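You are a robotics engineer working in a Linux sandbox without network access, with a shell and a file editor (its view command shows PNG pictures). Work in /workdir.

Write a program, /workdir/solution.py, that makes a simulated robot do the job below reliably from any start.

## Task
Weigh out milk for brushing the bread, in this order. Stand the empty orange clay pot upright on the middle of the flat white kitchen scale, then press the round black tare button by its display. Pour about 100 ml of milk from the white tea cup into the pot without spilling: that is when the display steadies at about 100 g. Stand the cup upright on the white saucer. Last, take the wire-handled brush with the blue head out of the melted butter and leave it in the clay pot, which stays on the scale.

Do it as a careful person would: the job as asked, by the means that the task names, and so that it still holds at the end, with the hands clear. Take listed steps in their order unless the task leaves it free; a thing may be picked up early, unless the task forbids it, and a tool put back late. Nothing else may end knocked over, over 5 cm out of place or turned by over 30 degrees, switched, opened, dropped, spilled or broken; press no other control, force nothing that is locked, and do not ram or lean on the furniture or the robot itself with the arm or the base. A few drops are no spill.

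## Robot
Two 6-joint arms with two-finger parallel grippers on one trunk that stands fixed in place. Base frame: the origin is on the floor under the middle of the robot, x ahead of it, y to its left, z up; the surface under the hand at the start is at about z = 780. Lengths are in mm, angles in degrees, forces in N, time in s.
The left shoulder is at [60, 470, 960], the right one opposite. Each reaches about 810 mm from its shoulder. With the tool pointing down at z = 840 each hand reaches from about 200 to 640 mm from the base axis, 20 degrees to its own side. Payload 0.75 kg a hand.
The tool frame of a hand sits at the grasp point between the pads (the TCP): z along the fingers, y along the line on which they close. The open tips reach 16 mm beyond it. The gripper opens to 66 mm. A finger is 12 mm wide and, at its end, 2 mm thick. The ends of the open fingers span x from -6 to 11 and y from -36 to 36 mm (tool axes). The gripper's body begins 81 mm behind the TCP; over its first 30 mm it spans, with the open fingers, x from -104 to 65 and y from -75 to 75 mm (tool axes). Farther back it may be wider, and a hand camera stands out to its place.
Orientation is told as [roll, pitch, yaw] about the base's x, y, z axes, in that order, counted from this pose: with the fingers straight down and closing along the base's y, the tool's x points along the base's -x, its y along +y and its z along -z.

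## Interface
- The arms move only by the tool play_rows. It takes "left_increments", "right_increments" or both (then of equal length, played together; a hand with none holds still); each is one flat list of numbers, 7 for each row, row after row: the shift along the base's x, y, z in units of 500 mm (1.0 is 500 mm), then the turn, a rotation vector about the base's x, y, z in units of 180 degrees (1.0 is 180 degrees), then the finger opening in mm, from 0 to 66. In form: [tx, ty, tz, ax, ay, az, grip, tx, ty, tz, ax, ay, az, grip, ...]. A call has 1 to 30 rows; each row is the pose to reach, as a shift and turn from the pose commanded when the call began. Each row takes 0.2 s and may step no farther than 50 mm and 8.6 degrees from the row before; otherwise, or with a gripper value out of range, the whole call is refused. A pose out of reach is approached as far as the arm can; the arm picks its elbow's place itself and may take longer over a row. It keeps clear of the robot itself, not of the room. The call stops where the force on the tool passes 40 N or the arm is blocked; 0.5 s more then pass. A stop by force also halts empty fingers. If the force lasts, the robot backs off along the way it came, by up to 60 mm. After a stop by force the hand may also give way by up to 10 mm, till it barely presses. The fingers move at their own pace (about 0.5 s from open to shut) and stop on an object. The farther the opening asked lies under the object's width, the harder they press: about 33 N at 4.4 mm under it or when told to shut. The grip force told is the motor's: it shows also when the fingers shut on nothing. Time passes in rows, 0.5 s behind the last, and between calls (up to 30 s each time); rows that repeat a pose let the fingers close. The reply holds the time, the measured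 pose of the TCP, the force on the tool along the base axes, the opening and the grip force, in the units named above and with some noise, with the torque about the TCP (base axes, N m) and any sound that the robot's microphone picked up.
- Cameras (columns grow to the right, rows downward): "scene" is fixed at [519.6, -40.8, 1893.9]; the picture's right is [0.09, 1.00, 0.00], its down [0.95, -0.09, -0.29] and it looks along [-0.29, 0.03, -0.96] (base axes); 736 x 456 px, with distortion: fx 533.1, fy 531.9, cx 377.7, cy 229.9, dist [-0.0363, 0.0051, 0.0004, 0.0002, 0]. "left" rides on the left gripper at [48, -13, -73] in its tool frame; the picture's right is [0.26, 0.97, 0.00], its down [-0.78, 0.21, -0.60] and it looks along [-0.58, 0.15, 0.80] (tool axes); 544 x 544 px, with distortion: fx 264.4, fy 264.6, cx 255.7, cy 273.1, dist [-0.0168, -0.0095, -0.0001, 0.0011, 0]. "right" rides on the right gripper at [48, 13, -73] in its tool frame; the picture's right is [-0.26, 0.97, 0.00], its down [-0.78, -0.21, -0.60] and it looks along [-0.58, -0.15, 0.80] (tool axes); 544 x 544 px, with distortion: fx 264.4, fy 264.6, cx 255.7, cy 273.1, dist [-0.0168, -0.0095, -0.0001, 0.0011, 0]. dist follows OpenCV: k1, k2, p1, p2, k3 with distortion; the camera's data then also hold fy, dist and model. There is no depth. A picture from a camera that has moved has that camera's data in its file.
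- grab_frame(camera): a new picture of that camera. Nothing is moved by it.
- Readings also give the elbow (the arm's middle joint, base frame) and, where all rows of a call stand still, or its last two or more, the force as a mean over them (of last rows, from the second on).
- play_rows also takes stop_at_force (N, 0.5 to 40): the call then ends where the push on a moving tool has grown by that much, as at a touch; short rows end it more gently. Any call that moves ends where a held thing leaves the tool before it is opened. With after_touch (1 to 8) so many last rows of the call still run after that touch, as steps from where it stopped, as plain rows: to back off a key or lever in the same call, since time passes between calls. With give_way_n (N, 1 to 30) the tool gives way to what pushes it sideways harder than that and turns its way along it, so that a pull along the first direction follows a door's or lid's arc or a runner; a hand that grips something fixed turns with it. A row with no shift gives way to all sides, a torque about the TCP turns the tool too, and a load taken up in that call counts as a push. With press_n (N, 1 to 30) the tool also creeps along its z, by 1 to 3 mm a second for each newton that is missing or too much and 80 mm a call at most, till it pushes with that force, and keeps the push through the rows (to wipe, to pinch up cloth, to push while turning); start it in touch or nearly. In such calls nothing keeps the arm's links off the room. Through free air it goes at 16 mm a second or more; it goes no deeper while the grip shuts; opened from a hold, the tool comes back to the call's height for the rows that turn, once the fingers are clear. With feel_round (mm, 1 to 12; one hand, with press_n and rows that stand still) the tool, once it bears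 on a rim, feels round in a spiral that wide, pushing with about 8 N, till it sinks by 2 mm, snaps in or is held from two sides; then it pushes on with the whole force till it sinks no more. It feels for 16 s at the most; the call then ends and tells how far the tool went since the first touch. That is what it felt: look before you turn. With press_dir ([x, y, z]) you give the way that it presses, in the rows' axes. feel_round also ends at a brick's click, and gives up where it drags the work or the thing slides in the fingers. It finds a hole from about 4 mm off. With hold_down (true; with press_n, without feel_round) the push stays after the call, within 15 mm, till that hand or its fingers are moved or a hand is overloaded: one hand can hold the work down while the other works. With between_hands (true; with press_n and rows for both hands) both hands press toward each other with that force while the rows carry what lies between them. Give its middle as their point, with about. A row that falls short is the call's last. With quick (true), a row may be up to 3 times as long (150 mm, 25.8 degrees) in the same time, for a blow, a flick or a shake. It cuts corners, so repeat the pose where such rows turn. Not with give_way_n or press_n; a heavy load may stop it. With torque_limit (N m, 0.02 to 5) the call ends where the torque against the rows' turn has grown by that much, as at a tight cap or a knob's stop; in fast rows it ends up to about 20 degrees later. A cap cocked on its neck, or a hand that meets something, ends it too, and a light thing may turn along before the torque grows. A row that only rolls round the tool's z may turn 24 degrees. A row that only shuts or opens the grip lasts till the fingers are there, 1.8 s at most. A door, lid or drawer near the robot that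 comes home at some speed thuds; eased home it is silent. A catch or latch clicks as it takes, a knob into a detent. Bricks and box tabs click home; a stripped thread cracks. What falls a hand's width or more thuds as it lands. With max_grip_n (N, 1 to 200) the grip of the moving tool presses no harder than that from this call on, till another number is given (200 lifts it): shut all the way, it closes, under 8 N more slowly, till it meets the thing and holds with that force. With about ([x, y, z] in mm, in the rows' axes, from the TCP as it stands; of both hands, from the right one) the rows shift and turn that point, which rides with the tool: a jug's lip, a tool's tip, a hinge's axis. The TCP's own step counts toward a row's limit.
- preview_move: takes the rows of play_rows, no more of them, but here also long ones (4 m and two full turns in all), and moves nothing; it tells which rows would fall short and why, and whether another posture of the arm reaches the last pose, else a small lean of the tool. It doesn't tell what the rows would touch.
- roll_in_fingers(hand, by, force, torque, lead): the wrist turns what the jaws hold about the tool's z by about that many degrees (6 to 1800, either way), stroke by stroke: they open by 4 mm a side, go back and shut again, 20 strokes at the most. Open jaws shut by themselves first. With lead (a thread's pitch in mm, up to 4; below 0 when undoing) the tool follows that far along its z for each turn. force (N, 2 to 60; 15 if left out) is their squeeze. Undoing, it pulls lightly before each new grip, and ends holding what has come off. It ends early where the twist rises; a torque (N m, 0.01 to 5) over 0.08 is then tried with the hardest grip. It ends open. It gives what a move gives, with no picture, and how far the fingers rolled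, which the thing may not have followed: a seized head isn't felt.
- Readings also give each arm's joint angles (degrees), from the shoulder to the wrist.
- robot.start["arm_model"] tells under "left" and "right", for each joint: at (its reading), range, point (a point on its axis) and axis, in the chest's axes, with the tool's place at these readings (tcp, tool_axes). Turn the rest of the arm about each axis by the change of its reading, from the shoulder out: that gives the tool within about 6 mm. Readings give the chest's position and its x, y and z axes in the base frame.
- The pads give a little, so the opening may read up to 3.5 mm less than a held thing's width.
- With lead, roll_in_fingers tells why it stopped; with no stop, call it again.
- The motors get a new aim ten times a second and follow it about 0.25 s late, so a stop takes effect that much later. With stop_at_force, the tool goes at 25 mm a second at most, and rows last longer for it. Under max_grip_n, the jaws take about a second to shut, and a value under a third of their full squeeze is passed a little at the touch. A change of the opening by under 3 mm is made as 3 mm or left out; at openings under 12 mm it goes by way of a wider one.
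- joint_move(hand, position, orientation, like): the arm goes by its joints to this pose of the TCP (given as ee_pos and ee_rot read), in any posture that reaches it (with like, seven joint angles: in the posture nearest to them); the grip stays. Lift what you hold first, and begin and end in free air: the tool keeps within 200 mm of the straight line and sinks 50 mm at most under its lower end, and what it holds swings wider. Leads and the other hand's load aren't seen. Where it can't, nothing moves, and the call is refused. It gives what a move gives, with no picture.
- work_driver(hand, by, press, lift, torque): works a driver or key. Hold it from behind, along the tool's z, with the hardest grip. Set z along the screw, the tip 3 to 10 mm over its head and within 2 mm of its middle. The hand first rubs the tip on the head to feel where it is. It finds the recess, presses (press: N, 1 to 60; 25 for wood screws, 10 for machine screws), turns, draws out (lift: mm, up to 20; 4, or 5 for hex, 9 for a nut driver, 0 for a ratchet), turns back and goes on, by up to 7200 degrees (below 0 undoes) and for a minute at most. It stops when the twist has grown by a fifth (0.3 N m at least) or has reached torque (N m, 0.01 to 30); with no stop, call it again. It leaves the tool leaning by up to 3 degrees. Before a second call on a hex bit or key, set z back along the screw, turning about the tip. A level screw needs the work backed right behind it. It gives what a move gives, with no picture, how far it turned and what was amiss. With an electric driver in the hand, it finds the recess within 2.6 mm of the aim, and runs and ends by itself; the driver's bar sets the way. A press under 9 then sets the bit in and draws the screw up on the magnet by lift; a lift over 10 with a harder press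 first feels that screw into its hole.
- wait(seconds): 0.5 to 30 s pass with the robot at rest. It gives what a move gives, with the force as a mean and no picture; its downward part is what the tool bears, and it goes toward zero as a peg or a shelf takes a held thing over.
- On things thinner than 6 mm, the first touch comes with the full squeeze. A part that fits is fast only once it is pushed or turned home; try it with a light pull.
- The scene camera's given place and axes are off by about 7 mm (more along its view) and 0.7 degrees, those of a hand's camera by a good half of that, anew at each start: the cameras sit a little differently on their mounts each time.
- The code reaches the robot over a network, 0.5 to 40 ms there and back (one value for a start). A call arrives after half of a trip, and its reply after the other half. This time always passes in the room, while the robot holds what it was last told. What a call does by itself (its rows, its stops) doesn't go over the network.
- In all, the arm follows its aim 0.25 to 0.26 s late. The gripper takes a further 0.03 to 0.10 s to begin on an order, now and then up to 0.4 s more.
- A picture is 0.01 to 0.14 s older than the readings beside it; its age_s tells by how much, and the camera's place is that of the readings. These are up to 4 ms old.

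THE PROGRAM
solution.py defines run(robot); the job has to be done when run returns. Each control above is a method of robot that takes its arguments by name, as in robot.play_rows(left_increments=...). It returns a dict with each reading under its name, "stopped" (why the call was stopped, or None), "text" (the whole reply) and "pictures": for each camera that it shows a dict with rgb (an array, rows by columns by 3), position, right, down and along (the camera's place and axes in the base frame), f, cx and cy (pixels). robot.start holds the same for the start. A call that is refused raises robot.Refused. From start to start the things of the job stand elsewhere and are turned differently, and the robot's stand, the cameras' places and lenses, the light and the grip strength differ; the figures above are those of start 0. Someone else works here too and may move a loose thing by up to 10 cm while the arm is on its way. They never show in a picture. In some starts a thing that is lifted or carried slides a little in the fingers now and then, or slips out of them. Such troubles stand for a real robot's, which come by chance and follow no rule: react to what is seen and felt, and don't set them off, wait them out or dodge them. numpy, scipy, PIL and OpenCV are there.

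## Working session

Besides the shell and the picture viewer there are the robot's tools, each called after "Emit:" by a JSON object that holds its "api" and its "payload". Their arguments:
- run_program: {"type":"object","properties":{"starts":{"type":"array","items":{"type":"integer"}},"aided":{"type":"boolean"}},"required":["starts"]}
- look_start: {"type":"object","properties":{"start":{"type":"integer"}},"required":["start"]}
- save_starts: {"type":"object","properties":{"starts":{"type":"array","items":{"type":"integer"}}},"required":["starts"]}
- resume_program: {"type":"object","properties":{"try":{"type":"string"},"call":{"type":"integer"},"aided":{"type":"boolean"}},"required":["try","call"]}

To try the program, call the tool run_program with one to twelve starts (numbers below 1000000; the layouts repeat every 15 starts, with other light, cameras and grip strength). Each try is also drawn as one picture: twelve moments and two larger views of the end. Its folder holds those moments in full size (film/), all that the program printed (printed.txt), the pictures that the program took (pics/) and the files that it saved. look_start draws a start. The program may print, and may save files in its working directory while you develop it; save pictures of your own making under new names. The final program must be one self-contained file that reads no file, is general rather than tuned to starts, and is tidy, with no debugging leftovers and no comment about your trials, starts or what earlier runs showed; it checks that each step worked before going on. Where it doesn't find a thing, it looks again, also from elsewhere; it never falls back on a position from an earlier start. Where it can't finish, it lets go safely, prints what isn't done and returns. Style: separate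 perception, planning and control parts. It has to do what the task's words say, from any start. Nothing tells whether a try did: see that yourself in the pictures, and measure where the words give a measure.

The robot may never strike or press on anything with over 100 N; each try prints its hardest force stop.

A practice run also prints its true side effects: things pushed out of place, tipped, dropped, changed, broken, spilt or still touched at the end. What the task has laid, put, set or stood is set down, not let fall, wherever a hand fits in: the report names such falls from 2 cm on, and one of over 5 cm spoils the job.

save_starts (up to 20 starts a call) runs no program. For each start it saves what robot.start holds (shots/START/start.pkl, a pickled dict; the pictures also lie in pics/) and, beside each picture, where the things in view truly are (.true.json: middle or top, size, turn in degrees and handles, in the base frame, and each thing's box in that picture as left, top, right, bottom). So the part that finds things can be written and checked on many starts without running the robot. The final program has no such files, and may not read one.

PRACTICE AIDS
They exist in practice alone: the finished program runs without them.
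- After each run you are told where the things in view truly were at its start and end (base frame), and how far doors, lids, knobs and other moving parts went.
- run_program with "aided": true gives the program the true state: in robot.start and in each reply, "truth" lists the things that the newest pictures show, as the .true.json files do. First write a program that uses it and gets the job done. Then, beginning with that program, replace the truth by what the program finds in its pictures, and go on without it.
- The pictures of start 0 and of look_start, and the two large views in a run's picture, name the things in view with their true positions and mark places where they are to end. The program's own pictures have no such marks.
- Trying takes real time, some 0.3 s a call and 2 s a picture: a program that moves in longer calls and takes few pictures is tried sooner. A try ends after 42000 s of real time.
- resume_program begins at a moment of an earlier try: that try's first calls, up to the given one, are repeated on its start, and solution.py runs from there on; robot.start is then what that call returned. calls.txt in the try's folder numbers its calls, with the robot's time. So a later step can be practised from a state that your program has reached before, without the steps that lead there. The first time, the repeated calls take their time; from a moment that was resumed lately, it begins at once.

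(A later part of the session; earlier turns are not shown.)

Emit:
{"api": "resume_program", "payload": {"try": "021_start103", "call": 133, "aided": true}}

```text
start 103: the program ran to its end; ended at 271 s after 31 calls; force stops 0; side effects: basting brush was dropped, not set down; picture: runs/035_start103/film.png
truly, at the start (base frame, mm): clay pot middle [302.0, 316.0, 812.0], turned -29.0 degrees; kitchen scale pan top [360.0, 68.0, 798.0], turned 0.0 degrees; kitchen scale tare button middle [415.0, -36.0, 799.0], slid to -0.0 (shut 0.0, open 2.0); tea cup middle [338.0, -147.0, 823.0], turned -89.0 degrees; saucer top [294.0, -381.0, 784.0], turned 44.0 degrees; basting brush middle [510.0, 300.0, 831.0], turned 44.0 degrees; kitchen scale middle [360.0, 50.0, 789.0], turned 0.0 degrees; bell pepper strip middle [504.0, 108.0, 811.0], turned 83.0 degrees; bell pepper strip middle [513.0, 86.0, 805.0], turned -47.0 degrees; melted butter bowl middle [480.0, 270.0, 802.0], turned -90.0 degrees; bell pepper strip middle [511.0, 113.0, 803.0], turned -111.0 degrees; bell pepper strip middle [518.0, 107.0, 805.0], turned 66.0 degrees; bell pepper strip middle [521.0, 96.0, 800.0], turned 109.0 degrees; bell pepper strip middle [512.0, 125.0, 808.0], turned 56.0 degrees; parsley sprig middle [548.0, 10.0, 794.0], turned -103.0 degrees; parsley sprig middle [555.0, -7.0, 796.0], turned -53.0 degrees
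truly, at the end (base frame, mm): clay pot middle [365.0, 67.0, 830.0], turned -23.0 degrees; kitchen scale pan top [360.0, 68.0, 798.0], turned 0.0 degrees; kitchen scale tare button middle [415.0, -36.0, 799.0], slid to -0.0 (shut 0.0, open 2.0); tea cup middle [309.0, -385.0, 827.0], turned -8.0 degrees; saucer top [294.0, -381.0, 784.0], turned 44.0 degrees; basting brush middle [401.0, 109.0, 864.0], turned 44.0 degrees; saucer middle [294.0, -381.0, 788.0], turned 44.0 degrees; melted butter bowl middle [480.0, 270.0, 802.0], turned -90.0 degrees
truly, parts that move: kitchen scale tare button slides from 0 (shut) to 2 (open) mm: -0 at the start, -0 to -0 on the way, -0 at the end
drop [401.0, 109.0, 864.0] 44.0 51
Trying again: the brush slipped out of the fingers.
```

Emit:
{"api": "resume_program", "payload": {"try": "021_start103", "call": 133, "aided": true}}

```text
start 103: the program ran to its end; ended at 646 s after 236 calls; force stops 7, the hardest at 49 N; side effects: basting brush was dropped, not set down; picture: runs/036_start103/film.png
truly, at the start (base frame, mm): clay pot middle [302.0, 316.0, 812.0], turned -29.0 degrees; kitchen scale pan top [360.0, 68.0, 798.0], turned 0.0 degrees; kitchen scale tare button middle [415.0, -36.0, 799.0], slid to -0.0 (shut 0.0, open 2.0); tea cup middle [338.0, -147.0, 823.0], turned -89.0 degrees; saucer top [294.0, -381.0, 784.0], turned 44.0 degrees; basting brush middle [510.0, 300.0, 831.0], turned 44.0 degrees; kitchen scale middle [360.0, 50.0, 789.0], turned 0.0 degrees; bell pepper strip middle [504.0, 108.0, 811.0], turned 83.0 degrees; bell pepper strip middle [513.0, 86.0, 805.0], turned -47.0 degrees; melted butter bowl middle [480.0, 270.0, 802.0], turned -90.0 degrees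; bell pepper strip middle [511.0, 113.0, 803.0], turned -111.0 degrees; bell pepper strip middle [518.0, 107.0, 805.0], turned 66.0 degrees; bell pepper strip middle [521.0, 96.0, 800.0], turned 109.0 degrees; bell pepper strip middle [512.0, 125.0, 808.0], turned 56.0 degrees; parsley sprig middle [548.0, 10.0, 794.0], turned -103.0 degrees; parsley sprig middle [555.0, -7.0, 796.0], turned -53.0 degrees
truly, at the end (base frame, mm): clay pot middle [365.0, 67.0, 830.0], turned -23.0 degrees; kitchen scale pan top [360.0, 68.0, 798.0], turned 0.0 degrees; kitchen scale tare button middle [415.0, -36.0, 799.0], slid to -0.0 (shut 0.0, open 2.0); tea cup middle [309.0, -385.0, 827.0], turned -8.0 degrees; saucer top [294.0, -381.0, 784.0], turned 44.0 degrees; basting brush middle [473.0, 199.0, 793.0], turned 40.0 degrees; saucer middle [294.0, -381.0, 788.0], turned 44.0 degrees; melted butter bowl middle [479.0, 272.0, 802.0], turned -91.0 degrees
truly, parts that move: kitchen scale tare button slides from 0 (shut) to 2 (open) mm: -0 at the start, -0 to -0 on the way, -0 at the end
drop [467.0, 196.0, 794.0] 41.0 13
Trying again: the brush slipped out of the fingers.
drop [465.0, 201.0, 793.0] 39.0 13
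Trying again: the brush slipped out of the fingers.
Trying again: the pot isn't seen under the brush.
Trying again: the pot isn't seen under the brush.
Trying again: the pot isn't seen under the brush.
Trying again: the pot isn't seen under the brush.
UNABLE it didn't work out in several attempts
```

Emit:
{"api": "resume_program", "payload": {"try": "021_start103", "call": 133, "aided": true}}

```text
start 103: the program ran to its end; ended at 403 s after 106 calls; force stops 0; side effects: none; picture: runs/037_start103/film.png
truly, at the start (base frame, mm): clay pot middle [302.0, 316.0, 812.0], turned -29.0 degrees; kitchen scale pan top [360.0, 68.0, 798.0], turned 0.0 degrees; kitchen scale tare button middle [415.0, -36.0, 799.0], slid to -0.0 (shut 0.0, open 2.0); tea cup middle [338.0, -147.0, 823.0], turned -89.0 degrees; saucer top [294.0, -381.0, 784.0], turned 44.0 degrees; basting brush middle [510.0, 300.0, 831.0], turned 44.0 degrees; kitchen scale middle [360.0, 50.0, 789.0], turned 0.0 degrees; bell pepper strip middle [504.0, 108.0, 811.0], turned 83.0 degrees; bell pepper strip middle [513.0, 86.0, 805.0], turned -47.0 degrees; melted butter bowl middle [480.0, 270.0, 802.0], turned -90.0 degrees; bell pepper strip middle [511.0, 113.0, 803.0], turned -111.0 degrees; bell pepper strip middle [518.0, 107.0, 805.0], turned 66.0 degrees; bell pepper strip middle [521.0, 96.0, 800.0], turned 109.0 degrees; bell pepper strip middle [512.0, 125.0, 808.0], turned 56.0 degrees; parsley sprig middle [548.0, 10.0, 794.0], turned -103.0 degrees; parsley sprig middle [555.0, -7.0, 796.0], turned -53.0 degrees
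truly, at the end (base frame, mm): clay pot middle [365.0, 67.0, 830.0], turned -22.0 degrees; kitchen scale pan top [360.0, 68.0, 798.0], turned 0.0 degrees; kitchen scale tare button middle [415.0, -36.0, 799.0], slid to -0.0 (shut 0.0, open 2.0); tea cup middle [309.0, -385.0, 827.0], turned -8.0 degrees; saucer top [294.0, -381.0, 784.0], turned 44.0 degrees; basting brush middle [404.0, 61.0, 851.0], turned -13.0 degrees; saucer middle [294.0, -381.0, 788.0], turned 44.0 degrees; melted butter bowl middle [481.0, 272.0, 802.0], turned -89.0 degrees
truly, parts that move: kitchen scale tare button slides from 0 (shut) to 2 (open) mm: -0 at the start, -0 to -0 on the way, -0 at the end
drop [468.0, 197.0, 793.0] 41.0 11
Trying again: the brush slipped out of the fingers.
drop [428.0, 197.0, 784.0] 13.0 0
Trying again: the brush slipped out of the fingers.
```

```bash
cd /workdir && wc -l src/* && cat src/a_head.py src/b_geom.py
```

```text
   13 src/a_head.py
  147 src/b_geom.py
  413 src/c_perc.py
  209 src/d_plan.py
  229 src/e_ctrl.py
  404 src/f_job.py
 1415 total
"""Weigh out 100 g of milk into the clay pot and leave the basting brush in it.

Parts: geometry, perception, planning, control and the job itself.
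Lengths are in mm, angles in degrees, weights in g, times in s.
"""
from contextlib import suppress
from dataclasses import dataclass, replace
from itertools import product

import cv2
import numpy as np
from scipy import ndimage
from scipy.spatial.transform import Rotation

# =============================================================================
# Geometry
# =============================================================================

X, Y, Z = np.eye(3)


def turn(vector):
    """The rotation matrix of a rotation vector."""
    return Rotation.from_rotvec(vector, degrees=True).as_matrix()


def turn_of(matrix):
    """The rotation vector of a rotation matrix."""
    return Rotation.from_matrix(matrix).as_rotvec(degrees=True)


def squared_up(matrix):
    """The rotation matrix that is nearest to the given one."""
    return Rotation.from_matrix(matrix).as_matrix()


def heading(azimuth):
    """The level unit vector (or vectors) with this azimuth."""
    a = np.radians(azimuth)
    return np.stack([np.cos(a), np.sin(a), np.zeros_like(a)], axis=-1)


def azimuth_of(vector):
    return float(np.degrees(np.arctan2(vector[1], vector[0])))


def wrap(angle):
    return (angle + 180.0) % 360.0 - 180.0


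def unit(vector):
    return vector / (np.linalg.norm(vector, axis=-1, keepdims=True) + 1e-12)


def level_distance(a, b):
    return float(np.hypot(a[0] - b[0], a[1] - b[1]))


class Pose:
    """A rigid placement: position p and axes R (as columns)."""

    def __init__(self, p=(0.0, 0.0, 0.0), R=None):
        self.p = np.array(p, float)
        self.R = np.eye(3) if R is None else np.array(R, float)

    def __matmul__(self, other):
        return Pose(self.p + self.R @ other.p, self.R @ other.R)

    def __call__(self, points):
        return np.asarray(points, float) @ self.R.T + self.p

    def inverse(self):
        return Pose(-self.R.T @ self.p, self.R.T)

    def shifted(self, shift):
        return Pose(self.p + shift, self.R)

    def nudged(self, six):
        """Shifted by six[:3] and turned about its own origin by six[3:]."""
        return Pose(self.p + six[:3], turn(six[3:]) @ self.R)

    def toward(self, other, share):
        return self.nudged(share * self.gap_to(other))

    def gap_to(self, other):
        return np.r_[other.p - self.p, turn_of(other.R @ self.R.T)]

    @property
    def yaw(self):
        return azimuth_of(self.R[:, 0])

    @property
    def lean(self):
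        """The angle between its z axis and the vertical."""
        return float(np.degrees(np.arccos(np.clip(self.R[2, 2], -1.0, 1.0))))


def upright(p, yaw=0.0):
    return Pose(p, turn(yaw * Z))


FINGERS_DOWN = np.diag([-1.0, 1.0, -1.0])


def fingers_down(p, yaw=0.0):
    return Pose(p, turn(yaw * Z) @ FINGERS_DOWN)


class Linkage:
    """An arm's kinematics: swing, shoulder, elbow and a roll-pitch-roll wrist."""

    FLANGE = np.array([[0.0, 0.0, 1.0], [0.0, 1.0, 0.0], [-1.0, 0.0, 0.0]])

    def __init__(self, model, chest):
        points = np.array(model["point"]) + chest
        self.shoulder, elbow, wrist = points[1], points[3], points[5]
        upper = elbow - self.shoulder
        self.lengths = (np.linalg.norm(upper), np.linalg.norm(wrist - elbow),
                        np.linalg.norm(np.array(model["tcp"]) + chest - wrist))
        outward = heading(azimuth_of(wrist - self.shoulder))
        self.crank = np.degrees(np.arctan2(upper @ outward, upper[2])) - model["at"][1]
        self.limits = np.array(model["range"])[[0, 1, 3, 4, 5, 6]]

    def forearm_axes(self, q):
        return Rotation.from_euler("ZY", [q[0], q[1] + q[2] - 90.0], degrees=True).as_matrix()

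    def elbow(self, q):
        slope = np.radians(q[1] + self.crank)
        return self.shoulder + self.lengths[0] * (np.sin(slope) * heading(q[0]) + np.cos(slope) * Z)

    def pose(self, q):
        forearm = self.forearm_axes(q)
        R = forearm @ Rotation.from_euler("XYX", q[3:], degrees=True).as_matrix() @ self.FLANGE
        return Pose(self.elbow(q) + self.lengths[1] * forearm[:, 0] + self.lengths[2] * R[:, 2], R)

    def wrist(self, pose):
        return pose.p - self.lengths[2] * pose.R[:, 2]

    def joints(self, pose):
        """The elbow-up joint angles that come nearest to the pose."""
        upper, fore, _ = self.lengths
        arm = self.wrist(pose) - self.shoulder
        span = np.clip(np.linalg.norm(arm), 50.0, upper + fore - 0.1)
        rise = np.degrees(np.arctan2(arm[2], np.hypot(arm[0], arm[1])))
        at_shoulder = np.degrees(np.arccos((upper ** 2 + span ** 2 - fore ** 2) / (2 * upper * span)))
        at_wrist = np.degrees(np.arccos((fore ** 2 + span ** 2 - upper ** 2) / (2 * fore * span)))
        shoulder = 90.0 - rise - at_shoulder - self.crank
        q = [azimuth_of(arm), shoulder, 90.0 - rise + at_wrist - shoulder]
        hand = self.forearm_axes(q).T @ pose.R @ self.FLANGE.T
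        return np.r_[q, Rotation.from_matrix(hand).as_euler("XYX", degrees=True)]

    def spare(self, pose):
        """How much farther the arm could stretch."""
        return sum(self.lengths[:2]) - np.linalg.norm(self.wrist(pose) - self.shoulder)

    def margin(self, pose):
        """How far the arm is from a full stretch and from its joints' ends; it should be above 0."""
        q = self.joints(pose)
        ends = np.minimum(q - self.limits[:, 0], self.limits[:, 1] - q).min()
        return float(min((self.spare(pose) - 25.0) / 2, ends - 8.0, q[4] - 12.0))
```

```bash
cd /workdir && cat src/c_perc.py
```

```text
# =============================================================================
# Perception
# =============================================================================

TABLE = 780.0

# Each cue maps a picture to a value that is high on one kind of surface.
CUES = {
    "white": lambda r, g, b: np.minimum(np.minimum(r, g), b),
    "dark": lambda r, g, b: 1.0 - r,
    "orange": lambda r, g, b: 1.5 * (r - b),
    "blue": lambda r, g, b: b - r,
}


class View:
    """A picture with its lens, its place, and the part that the fingers leave free."""

    def __init__(self, picture):
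        self.rgb = cv2.GaussianBlur(picture["rgb"].astype(np.float32) / 255.0, (0, 0), 0.7)
        self.focal = np.array([picture["f"], picture["fy"]])
        self.centre = np.array([picture["cx"], picture["cy"]])
        self.distortion = np.array(picture["dist"], float)
        axes = np.array([picture["right"], picture["down"], picture["along"]]).T
        self.pose = Pose(picture["position"], squared_up(axes))
        self.free = np.pad(np.ones(np.array(self.rgb.shape[:2]) - 4, np.uint8), 2)
        self.cues = {}

    def pixels(self, points):
        local = self.pose.inverse()(points)
        x, y = np.moveaxis(np.clip(local[..., :2] / np.maximum(local[..., 2:], 1e-3), -1.8, 1.8), -1, 0)
        k1, k2, p1, p2, k3 = self.distortion
        rr = np.minimum(x * x + y * y, 2.8)
        gain = 1 + rr * (k1 + rr * (k2 + rr * k3))
        bent = [x * gain + 2 * p1 * x * y + p2 * (rr + 2 * x * x),
                y * gain + 2 * p2 * x * y + p1 * (rr + 2 * y * y)]
        return np.stack(bent, axis=-1) * self.focal + self.centre

    def ray(self, pixel):
        bent = ((pixel - self.centre) / self.focal).reshape(1, 1, 2)
        return self.pose.R @ unit(np.append(cv2.undistortPoints(bent, np.eye(3), self.distortion), 1.0))

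    def sample(self, cue, pixels):
        """The cue's value at the pixels, and whether each of them can be seen."""
        if cue not in self.cues:
            self.cues[cue] = CUES[cue](*np.moveaxis(self.rgb, -1, 0))
        at = [pixels[..., 1], pixels[..., 0]]
        return (ndimage.map_coordinates(self.cues[cue], at, order=1, mode="nearest"),
                ndimage.map_coordinates(self.free, at, order=0) > 0)


# --- The hand's own fingers ---------------------------------------------------

def fingertips(width, side):
    """The two fingertip corners that the hand's camera sees, the nearer first, in the tool frame."""
    return np.array([[6.0, -side * width / 2, 16.0], [6.0, side * width / 2, 16.0]])


def finger_wedges(side):
    """For each finger, the two directions in the picture between which it runs from its tip."""
    return 90.0 + side * np.array([[93.0, 15.0], [-70.0, 5.0]])


def hide_fingers(view, tips, side):
    for apex, (first, last) in zip(view.pixels(tips), finger_wedges(side)):
        wedge = np.vstack([apex, apex + 1000 * heading(np.linspace(first, last, 4))[:, :2]])
        corners = [wedge.round().astype(np.int32)]
        cv2.fillPoly(view.free, corners, 0)
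        cv2.polylines(view.free, corners, True, 0, 16)


def camera_place(view, tips, side):
    """Where the camera truly is, from its dark fingertips seen against white; or None."""
    patch = grid(np.zeros(3), (40, 40, 0), 1.0)[:, :2].reshape(81, 81, 2)
    normal, moment = np.zeros((3, 3)), np.zeros(3)
    for tip, wedge in zip(tips, finger_wedges(side)):
        pixels = view.pixels(tip) + patch
        value, _ = view.sample("white", pixels)
        low, high = np.percentile(value, [2, 80])
        labels, count = ndimage.label(value < 0.6 * low + 0.4 * high)
        if high - low < 0.2 or count == 0:
            return None
        finger = pixels[labels == 1 + np.bincount(labels.ravel())[1:].argmax()]
        apex = finger[np.argsort(finger @ heading(wedge.mean())[:2])[:4]].mean(axis=0)
        across = np.eye(3) - np.outer(view.ray(apex), view.ray(apex))
        normal, moment = normal + across, moment + across @ tip
    place = np.linalg.solve(normal, moment)
    return place if np.linalg.norm(place - view.pose.p) < 16.0 else None


# --- What the things look like ------------------------------------------------

@dataclass
class Edge:
    """Points of an outline, level in a thing's frame, with the directions in which a cue falls."""
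    cue: str
    points: np.ndarray
    outward: np.ndarray
    glossy: bool = False    # a glossy edge may just as well rise as fall

    def fall(self, inner, outer):
        return np.abs(inner - outer) if self.glossy else inner - outer


def circle(cue, radius, count, centre=(0.0, 0.0, 0.0), glossy=False):
    rays = heading(np.arange(count) * 360.0 / count)
    return Edge(cue, centre + radius * rays, rays, glossy)


def lines(cue, ends, step, z=0.0):
    """Straight edges, each given by its two ends; the cue is high on their left."""
    points, outward = [], []
    for a, b in np.dstack([ends, np.full((len(ends), 2), z)]):
        count = max(int(np.linalg.norm(b - a) / step), 1)
        points += [a + (b - a) * (k + 0.5) / count for k in range(count)]
        outward += [np.cross(unit(b - a), Z)] * count
    return Edge(cue, np.array(points), np.array(outward))


def rectangle(cue, centre, half, cut, step):
    """The edge of a rectangle, without the last `cut` mm at each corner."""
    a, b = half
    sides = np.array([[(a, cut - b), (a, b - cut)], [(a - cut, b), (cut - a, b)]])
    return lines(cue, np.vstack([sides, -sides]) + centre[:2], step, centre[2])


def wire(cue, half_way, thickness, step):
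    """Both sides of a wire that runs along the corners and back along their mirror image."""
    corners = np.vstack([half_way, np.array(half_way)[-2::-1] * (1, -1)])
    middle = lines(cue, np.stack([corners[:-1], corners[1:]], axis=1), step)
    outward = np.vstack([middle.outward, -middle.outward])
    return Edge(cue, np.tile(middle.points, (2, 1)) + thickness / 2 * outward, outward)


def attitudes(yaws, slopes=(0.0,)):
    return np.array([turn(yaw * Z) @ turn(-slope * Y) for yaw, slope in product(yaws, slopes)])


@dataclass
class Thing:
    """What a thing looks like, about an origin that is `height` above the surface under it."""
    name: str
    height: float
    edges: list
    colour: tuple           # a cue, its least value, and the radii round the origin that have it
    grain: float            # the step of the coarse search
    turns: np.ndarray       # the attitudes in which it may be found
    play: tuple             # how far a coarse attitude may be off, about each axis
    nods: tuple = (0.0,)    # the changes of slope that a second look tries


POT_RADIUS, CUP_RADIUS = 60.3, 44.2
PAN = np.array([0.0, 18.0, 0.0])
BUTTON = np.array([54.8, -86.0, 2.7])
DISPLAY, DISPLAY_HALF = np.array([0.0, -86.0, 2.3]), (29.9, 11.9)
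ROUND = (attitudes([0.0]), (0.7, 0.7, 0.01))

POT = Thing("pot", 62.0, [circle("orange", POT_RADIUS, 60)], ("orange", 0.4, [55.0, 57.5]), 4.0, *ROUND)
CUP = Thing("cup", 84.5, [circle("white", CUP_RADIUS, 60)], ("white", 0.35, [20.0, 36.0]), 3.0, *ROUND)
SAUCER = Thing("saucer", 12.0, [circle("white", 70.3, 60)], ("white", 0.45, [25.0, 58.0]), 4.0, *ROUND)
HANDLE = Thing("cup's handle", CUP.height,
               [lines("white", [[(54, -4.5), (74, -4.5)], [(74, 4.5), (54, 4.5)]], 2.0, z=-35.0)],
               CUP.colour, 4.0, attitudes(range(0, 360, 3)), ROUND[1])
CONTROLS = [rectangle("dark", DISPLAY, DISPLAY_HALF, 2.0, 6.0), circle("dark", 9.0, 12, BUTTON)]
SCALE = Thing("scale", 17.5, [rectangle("white", np.zeros(3), (85.0, 110.0), 20.0, 9.0), *CONTROLS],
              ("white", 0.4, [40.0, 72.0]), 6.0, attitudes(range(0, 360, 6)), (0.7, 0.7, 8.0))
PANEL = Thing("scale's display", SCALE.height,
              [lines("white", [[(-85, -30), (-85, -90)], [(-65, -110), (65, -110)], [(85, -90), (85, -50)]], 7.0),
               *CONTROLS], SCALE.colour, 4.5, SCALE.turns, (2.5, 2.5, 2.5))
HEAD_SIDES = [[(-12, -17), (12, -17)], [(14.5, -15), (14.5, 15)], [(12, 17), (-12, 17)]]
WIRES = wire("white", [(18, 5), (93.5, 4.2), (100.5, 8), (108.5, 7.5), (113.5, 0)], 2.6, 5.0)
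BRUSH = Thing("brush", 27.0, [lines("blue", HEAD_SIDES, 2.5), WIRES],
              ("blue", 0.15, [6.0, 12.0]), 2.5, attitudes(range(0, 360, 3), range(-12, 85, 12)), (5.0, 6.0, 4.0),
              tuple(range(-9, 10, 3)))
HEAD = replace(BRUSH, edges=BRUSH.edges[:1])
CLOSE_UPS = {
    "pot": replace(POT, edges=[circle("orange", POT_RADIUS, 150)], grain=2.0),
    "cup": replace(CUP, edges=[circle("white", radius, 120, glossy=True) for radius in (43.4, 40.4)], grain=1.2),
    "brush": replace(BRUSH, edges=[lines("blue", HEAD_SIDES, 1.5), replace(WIRES, glossy=True)], grain=2.0),
}


# --- Finding them ---------------------------------------------------------------

def grid(centre, half, step):
    axes = [np.arange(-(h // s), h // s + 1) * s for h, s in zip(half, np.broadcast_to(step, 3))]
    return centre + np.stack(np.meshgrid(*axes), axis=-1).reshape(-1, 3)


def with_colour(view, thing, places):
    """Those of the places that have the thing's colour, the strongest first."""
    cue, least, radii = thing.colour
    points = np.vstack([circle(cue, radius, 7).points for radius in radii])
    value, free = view.sample(cue, view.pixels(places[:, None] + points))
    good = (((value > least) & free).sum(axis=1) >= 0.65 * free.sum(axis=1)) & (free.mean(axis=1) > 0.2)
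    return places[good][np.argsort(-value[good].mean(axis=1))]


def likeness(view, thing, places, turns):
    """For each place with its attitude, how much the picture looks like the thing there, up to 1."""
    total = seen = 0.0
    for edge in thing.edges:
        sides = np.stack([edge.points + s * thing.grain * edge.outward for s in (-0.8, 0.8)])
        points = places[:, None, None] + sides @ turns.transpose(0, 2, 1)[:, None]
        value, free = view.sample(edge.cue, view.pixels(points))
        free = free.all(axis=1)
        total = total + (np.tanh(edge.fall(value[:, 0], value[:, 1]) / 0.12) * free).sum(axis=1)
        seen = seen + free.sum(axis=1)
    return total / (0.7 * seen + 0.3 * sum(len(edge.points) for edge in thing.edges))


def likely_poses(view, thing, places, turns, count=3):
    """The best few matches among the places with their attitudes that differ from one another."""
    scores = [score for k in range(0, len(places), 1000)
              for score in likeness(view, thing, places[k:k + 1000], turns[k:k + 1000])]
    best = []
    for k in np.argsort(scores)[::-1][:200]:
        pose = Pose(places[k], turns[k])
        if len(best) < count and all(np.abs(pose.gap_to(other)).max() > 3 * thing.grain for other in best):
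            best.append(pose)
    return best


def trace(view, edge, pose, reach):
    """Looks across the edge, up to `reach` mm away, for where the picture has it."""
    pixels = view.pixels(pose(edge.points))
    along = unit(view.pixels(pose(edge.points + np.cross(Z, edge.outward))) - pixels)
    out = view.pixels(pose(edge.points + edge.outward)) - pixels
    across = out - along * (out * along).sum(axis=1, keepdims=True)
    span = np.maximum(reach * np.linalg.norm(across, axis=1), 2.0)[:, None]
    across, shares = unit(across), np.linspace(-1.0, 1.0, 33)
    probes = pixels[:, None] + (span * shares)[..., None] * across[:, None]
    inner, free = view.sample(edge.cue, probes - across[:, None])
    outer, _ = view.sample(edge.cue, probes + across[:, None])
    fall = edge.fall(inner, outer)
    peaks = np.pad((fall[:, 1:-1] >= fall[:, :-2]) & (fall[:, 1:-1] > fall[:, 2:]), ((0, 0), (1, 1)))
    merit = peaks * (fall > 0.035) * np.sqrt(np.abs(fall)) * np.exp(-shares ** 2)
    best, rows = merit.argmax(axis=1), np.arange(len(pixels))
    seen = free[:, 16]
    return probes[rows, best], across, seen, seen & free[rows, best] & (merit[rows, best] > 0)


@dataclass
class Sighting:
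    pose: Pose
    match: float            # the share of the visible outline that the picture confirms
    visible: float          # the share of the outline that is in view


def fit(view, thing, guess, doubt, pivot=None):
    """Fits the outline to the picture; doubt is how far each shift and turn of the pivot may be off."""
    guess = Pose(guess.p, squared_up(guess.R))
    pivot = pivot or guess
    local = pivot.inverse() @ guess
    points = np.vstack([edge.points for edge in thing.edges])
    stiffness, change = np.diag(1.0 / np.array(doubt) ** 2), np.zeros(6)

    def pose(six):
        return pivot @ Pose().nudged(six) @ local

    for reach in np.array([2.0, 1.4, 1.0, 0.6, 0.4]) * thing.grain:
        traces = [trace(view, edge, pose(change), reach) for edge in thing.edges]
        hits, across, seen, found = (np.concatenate(part) for part in zip(*traces))

        def miss(six):
            return ((view.pixels(pose(six)(points)) - hits) * across).sum(axis=1)

        for _ in range(3):
            misses = miss(change)
            slope = np.array([miss(change + 0.01 * step) - misses for step in np.eye(6)]).T / 0.01
            spread = max(1.5 * np.median(np.abs(misses[found])), 0.4) if found.any() else 1.0
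            weighted = slope.T * (found / (spread ** 2 + misses ** 2))
            change -= np.linalg.solve(weighted @ slope + stiffness, weighted @ misses + stiffness @ change)
    tolerance = 1.0 + 0.5 * view.focal[0] / np.linalg.norm(guess(points) - view.pose.p, axis=1)
    confirmed = found & (np.abs(miss(change)) < tolerance)
    return Sighting(pose(change), confirmed.sum() / max(seen.sum(), 1), seen.mean())


def best_fit(view, thing, places, turns, doubt):
    """The pose of the thing near one of the places, in about one of the attitudes; or None if it isn't there."""
    likely = likely_poses(view, thing, np.repeat(places, len(turns), axis=0), np.tile(turns, (len(places), 1, 1)))
    fits = [fit(view, thing, pose, doubt) for pose in likely]
    fits = [one for one in fits if one.match > 0.6 and one.match * one.visible > 0.15]
    return max(fits, key=lambda one: one.match * (0.5 + one.visible)).pose if fits else None


def search(view, thing, centre, half, turns=None, play=None):
    """Looks for the thing in a box, at the places that have its colour."""
    turns = thing.turns if turns is None else turns
    places = with_colour(view, thing, grid(centre, half, (thing.grain, thing.grain, 10.0)))[:270000 // len(turns)]
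    return best_fit(view, thing, places, turns, (30.0, 30.0, 6.0 + half[2] / 3, *(play or thing.play)))


def track(view, thing, pose, reach=16.0):
    """Looks for the thing close to where it is thought to be."""
    places = grid(pose.p, (reach, reach, 10.0), (thing.grain / 1.5, thing.grain / 1.5, 5.0))
    found = best_fit(view, thing, places, pose.R @ attitudes([0.0], thing.nods), (10.0, 10.0, 6.0, *thing.play))
    return found if found and np.abs(found.p - pose.p).max() < reach + 6.0 else None


def track_held(view, thing, tool, pose, moves):
    """Looks for a thing between the fingers, which hide most of it; it may have made one of the moves."""
    local, thing = tool.inverse() @ pose, CLOSE_UPS[thing.name]
    poses = [tool @ move @ local for move in moves]
    likely = likely_poses(view, thing, np.array([p.p for p in poses]), np.array([p.R for p in poses]), 4)
    fits = [fit(view, thing, guess, (2.0, 1.5, 3.0, 2.0, 2.0, 1.5), tool) for guess in (pose, *likely)]
    scores = np.array([one.match * one.visible for one in fits])
    scores[0] *= 1.2
    return fits[scores.argmax()].pose if scores.max() > 0.15 else None


def seatings():
    """The ways in which the shutting fingers may shift a thing."""
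    return [Pose(shift) for shift in grid(np.zeros(3), (6.0, 5.0, 6.0), (1.5, 1.25, 1.5))]


def slides(thing):
    """The ways in which a thing may slide between the pads, swing in their plane and sway out of it."""
    across, swings, sways = {"pot": (range(-8, 9, 2), [0], [0]),
                             "cup": (range(-8, 9, 2), range(-12, 13, 4), [0]),
                             "brush": (range(-9, 22, 3), range(-48, 13, 4), [-3, 0, 3])}[thing.name]
    turns = [turn(sway * X) @ turn(swing * Y) for swing, sway in product(swings, sways)]
    return [Pose([x, 0.0, z], R) for x, z, R in product(across, range(-6, 40, 2), turns)]


def saucer_under(view, cup, place):
    """Looks for the saucer round the place, in what the cup leaves free of the picture."""
    rings = [circle("white", radius, 24, z * Z).points for radius, z in ((47.0, 0.0), (46.0, -50.0), (36.0, -86.0))]
    outline = view.pixels(cup(np.vstack(rings))).round().astype(np.int32)
    cv2.fillConvexPoly(view.free, cv2.convexHull(outline), 0)
    return search(view, SAUCER, np.r_[place[:2], TABLE + SAUCER.height], (140.0, 140.0, 10.0))


def holds_brush(view, pot):
    """Whether the brush's head lies in the pot."""
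    return search(view, HEAD, pot.p - 30.0 * Z, (45.0, 45.0, 10.0), attitudes(range(0, 360, 10), [36.0])) is not None


def clutter(view, tool):
    """How patchy the table looks where the fingers would come down; near 0 where it is bare."""
    points = tool(np.vstack([grid(side * 26.0 * Y, (24.0, 16.0, 0.0), 4.0) for side in (-1, 1)]))
    points[:, 2] = TABLE + 25.0
    value, free = view.sample("dark", view.pixels(points))
    return value[free].std() if free.any() else 0.0


def with_handle(view, cup):
    """The cup's pose with x toward its handle, or None if the handle can't be made out."""
    scores = likeness(view, HANDLE, np.tile(cup.p, (len(HANDLE.turns), 1)), HANDLE.turns)
    return Pose(cup.p, HANDLE.turns[scores.argmax()]) if scores.max() > 0.6 else None


# --- Reading the display ----------------------------------------------------------

# The pen strokes of the display's type, in hundredths of its size.
STROKES = {
    "0": "24,4 16,9 11,22 11,49 16,61 28,65 39,61 44,49 44,23 39,9 30,4 24,4",
    "1": "12,56 30,65 30,6 | 11,5 48,5",
    "2": "11,55 18,63 32,64 41,60 44,49 40,39 16,18 9,5 46,6",
    "3": "11,55 19,63 34,64 43,57 42,44 26,34 43,28 46,15 38,5 18,5 9,15",
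    "4": "40,4 40,64 31,61 6,20 50,19",
    "5": "43,64 13,64 12,35 31,41 43,35 46,18 38,6 20,5 10,14",
    "6": "43,58 35,64 20,63 11,49 12,18 19,6 32,4 43,9 46,24 42,36 32,39 10,33",
    "7": "10,64 46,64 29,31 24,20 22,4",
    "8": "21,34 11,50 15,62 30,65 43,59 43,44 22,34 10,26 12,9 28,3 43,8 47,23 34,38",
    "9": "12,12 22,4 37,7 45,23 44,53 37,62 25,65 14,60 10,48 13,34 22,29 41,33",
    "g": "47,48 46,-7 38,-15 23,-16 13,-10 | 47,43 25,48 14,45 10,28 14,9 23,5 47,11",
    "-": "9,26 24,26",
}
ADVANCES = {"g": 61.1, "-": 33.3, " ": 27.8, **dict.fromkeys("0123456789", 55.6)}


class DisplayReader:
    """Reads the scale by comparing its display with a drawing of every weight."""

    WEIGHTS = np.arange(-9, 600)
    SPOTS = grid(np.zeros(3), (28.0, 10.0, 0.0), 1.0)

    def __init__(self):
        ink = np.array([self.drawn(f"{weight} g") for weight in self.WEIGHTS])
        x, y, _ = (self.SPOTS / np.append(DISPLAY_HALF, 1.0)).T
        self.shading = np.linalg.qr(np.c_[x ** 0, x, y, x * x, x ** 30, y ** 16])[0]
        self.drawings = [self.contrast(ndimage.gaussian_filter(ink, (0, 0.6 * blur, blur)).reshape(len(ink), -1))
                         for blur in (0.7, 1.1, 1.6)]

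    @staticmethod
    def drawn(text):
        """The ink of the text at each spot. The pen is a quarter wider than high."""
        length = sum(ADVANCES[letter] for letter in text)
        size = min(0.215, 51.4 / length)
        canvas, start = np.zeros((21 * 10, 57 * 8), np.uint8), -length / 2
        for letter in text:
            for stroke in STROKES[letter].split("|") if letter in STROKES else ():
                corners = np.array([corner.split(",") for corner in stroke.split()], float) + (start, -24.0)
                corners = (corners * size + (28.5, 10.5)) * (8, 10) - 0.5
                cv2.polylines(canvas, [corners.round().astype(np.int32)], False, 255, round(100 * size))
            start += ADVANCES[letter]
        return cv2.resize(canvas, (57, 21), interpolation=cv2.INTER_AREA).astype(float)

    def contrast(self, patches):
        return unit(patches - patches @ self.shading @ self.shading.T)

    def read(self, view, scale):
        """The weight shown, or None if it isn't clear."""
        shifts = grid(DISPLAY, (1.5, 1.0, 0.0), 0.5)
        patches, free = view.sample("dark", view.pixels(scale(shifts[:, None] + self.SPOTS)))
        patches = self.contrast(patches)
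        scores = np.max([(drawings @ patches.T).max(axis=1) for drawings in self.drawings], axis=0)
        second, best = np.sort(scores)[-2:]
        clear = free.all() and best > 0.85 and 1.0 - second > 1.15 * (1.0 - best)
        return int(self.WEIGHTS[scores.argmax()]) if clear else None
```

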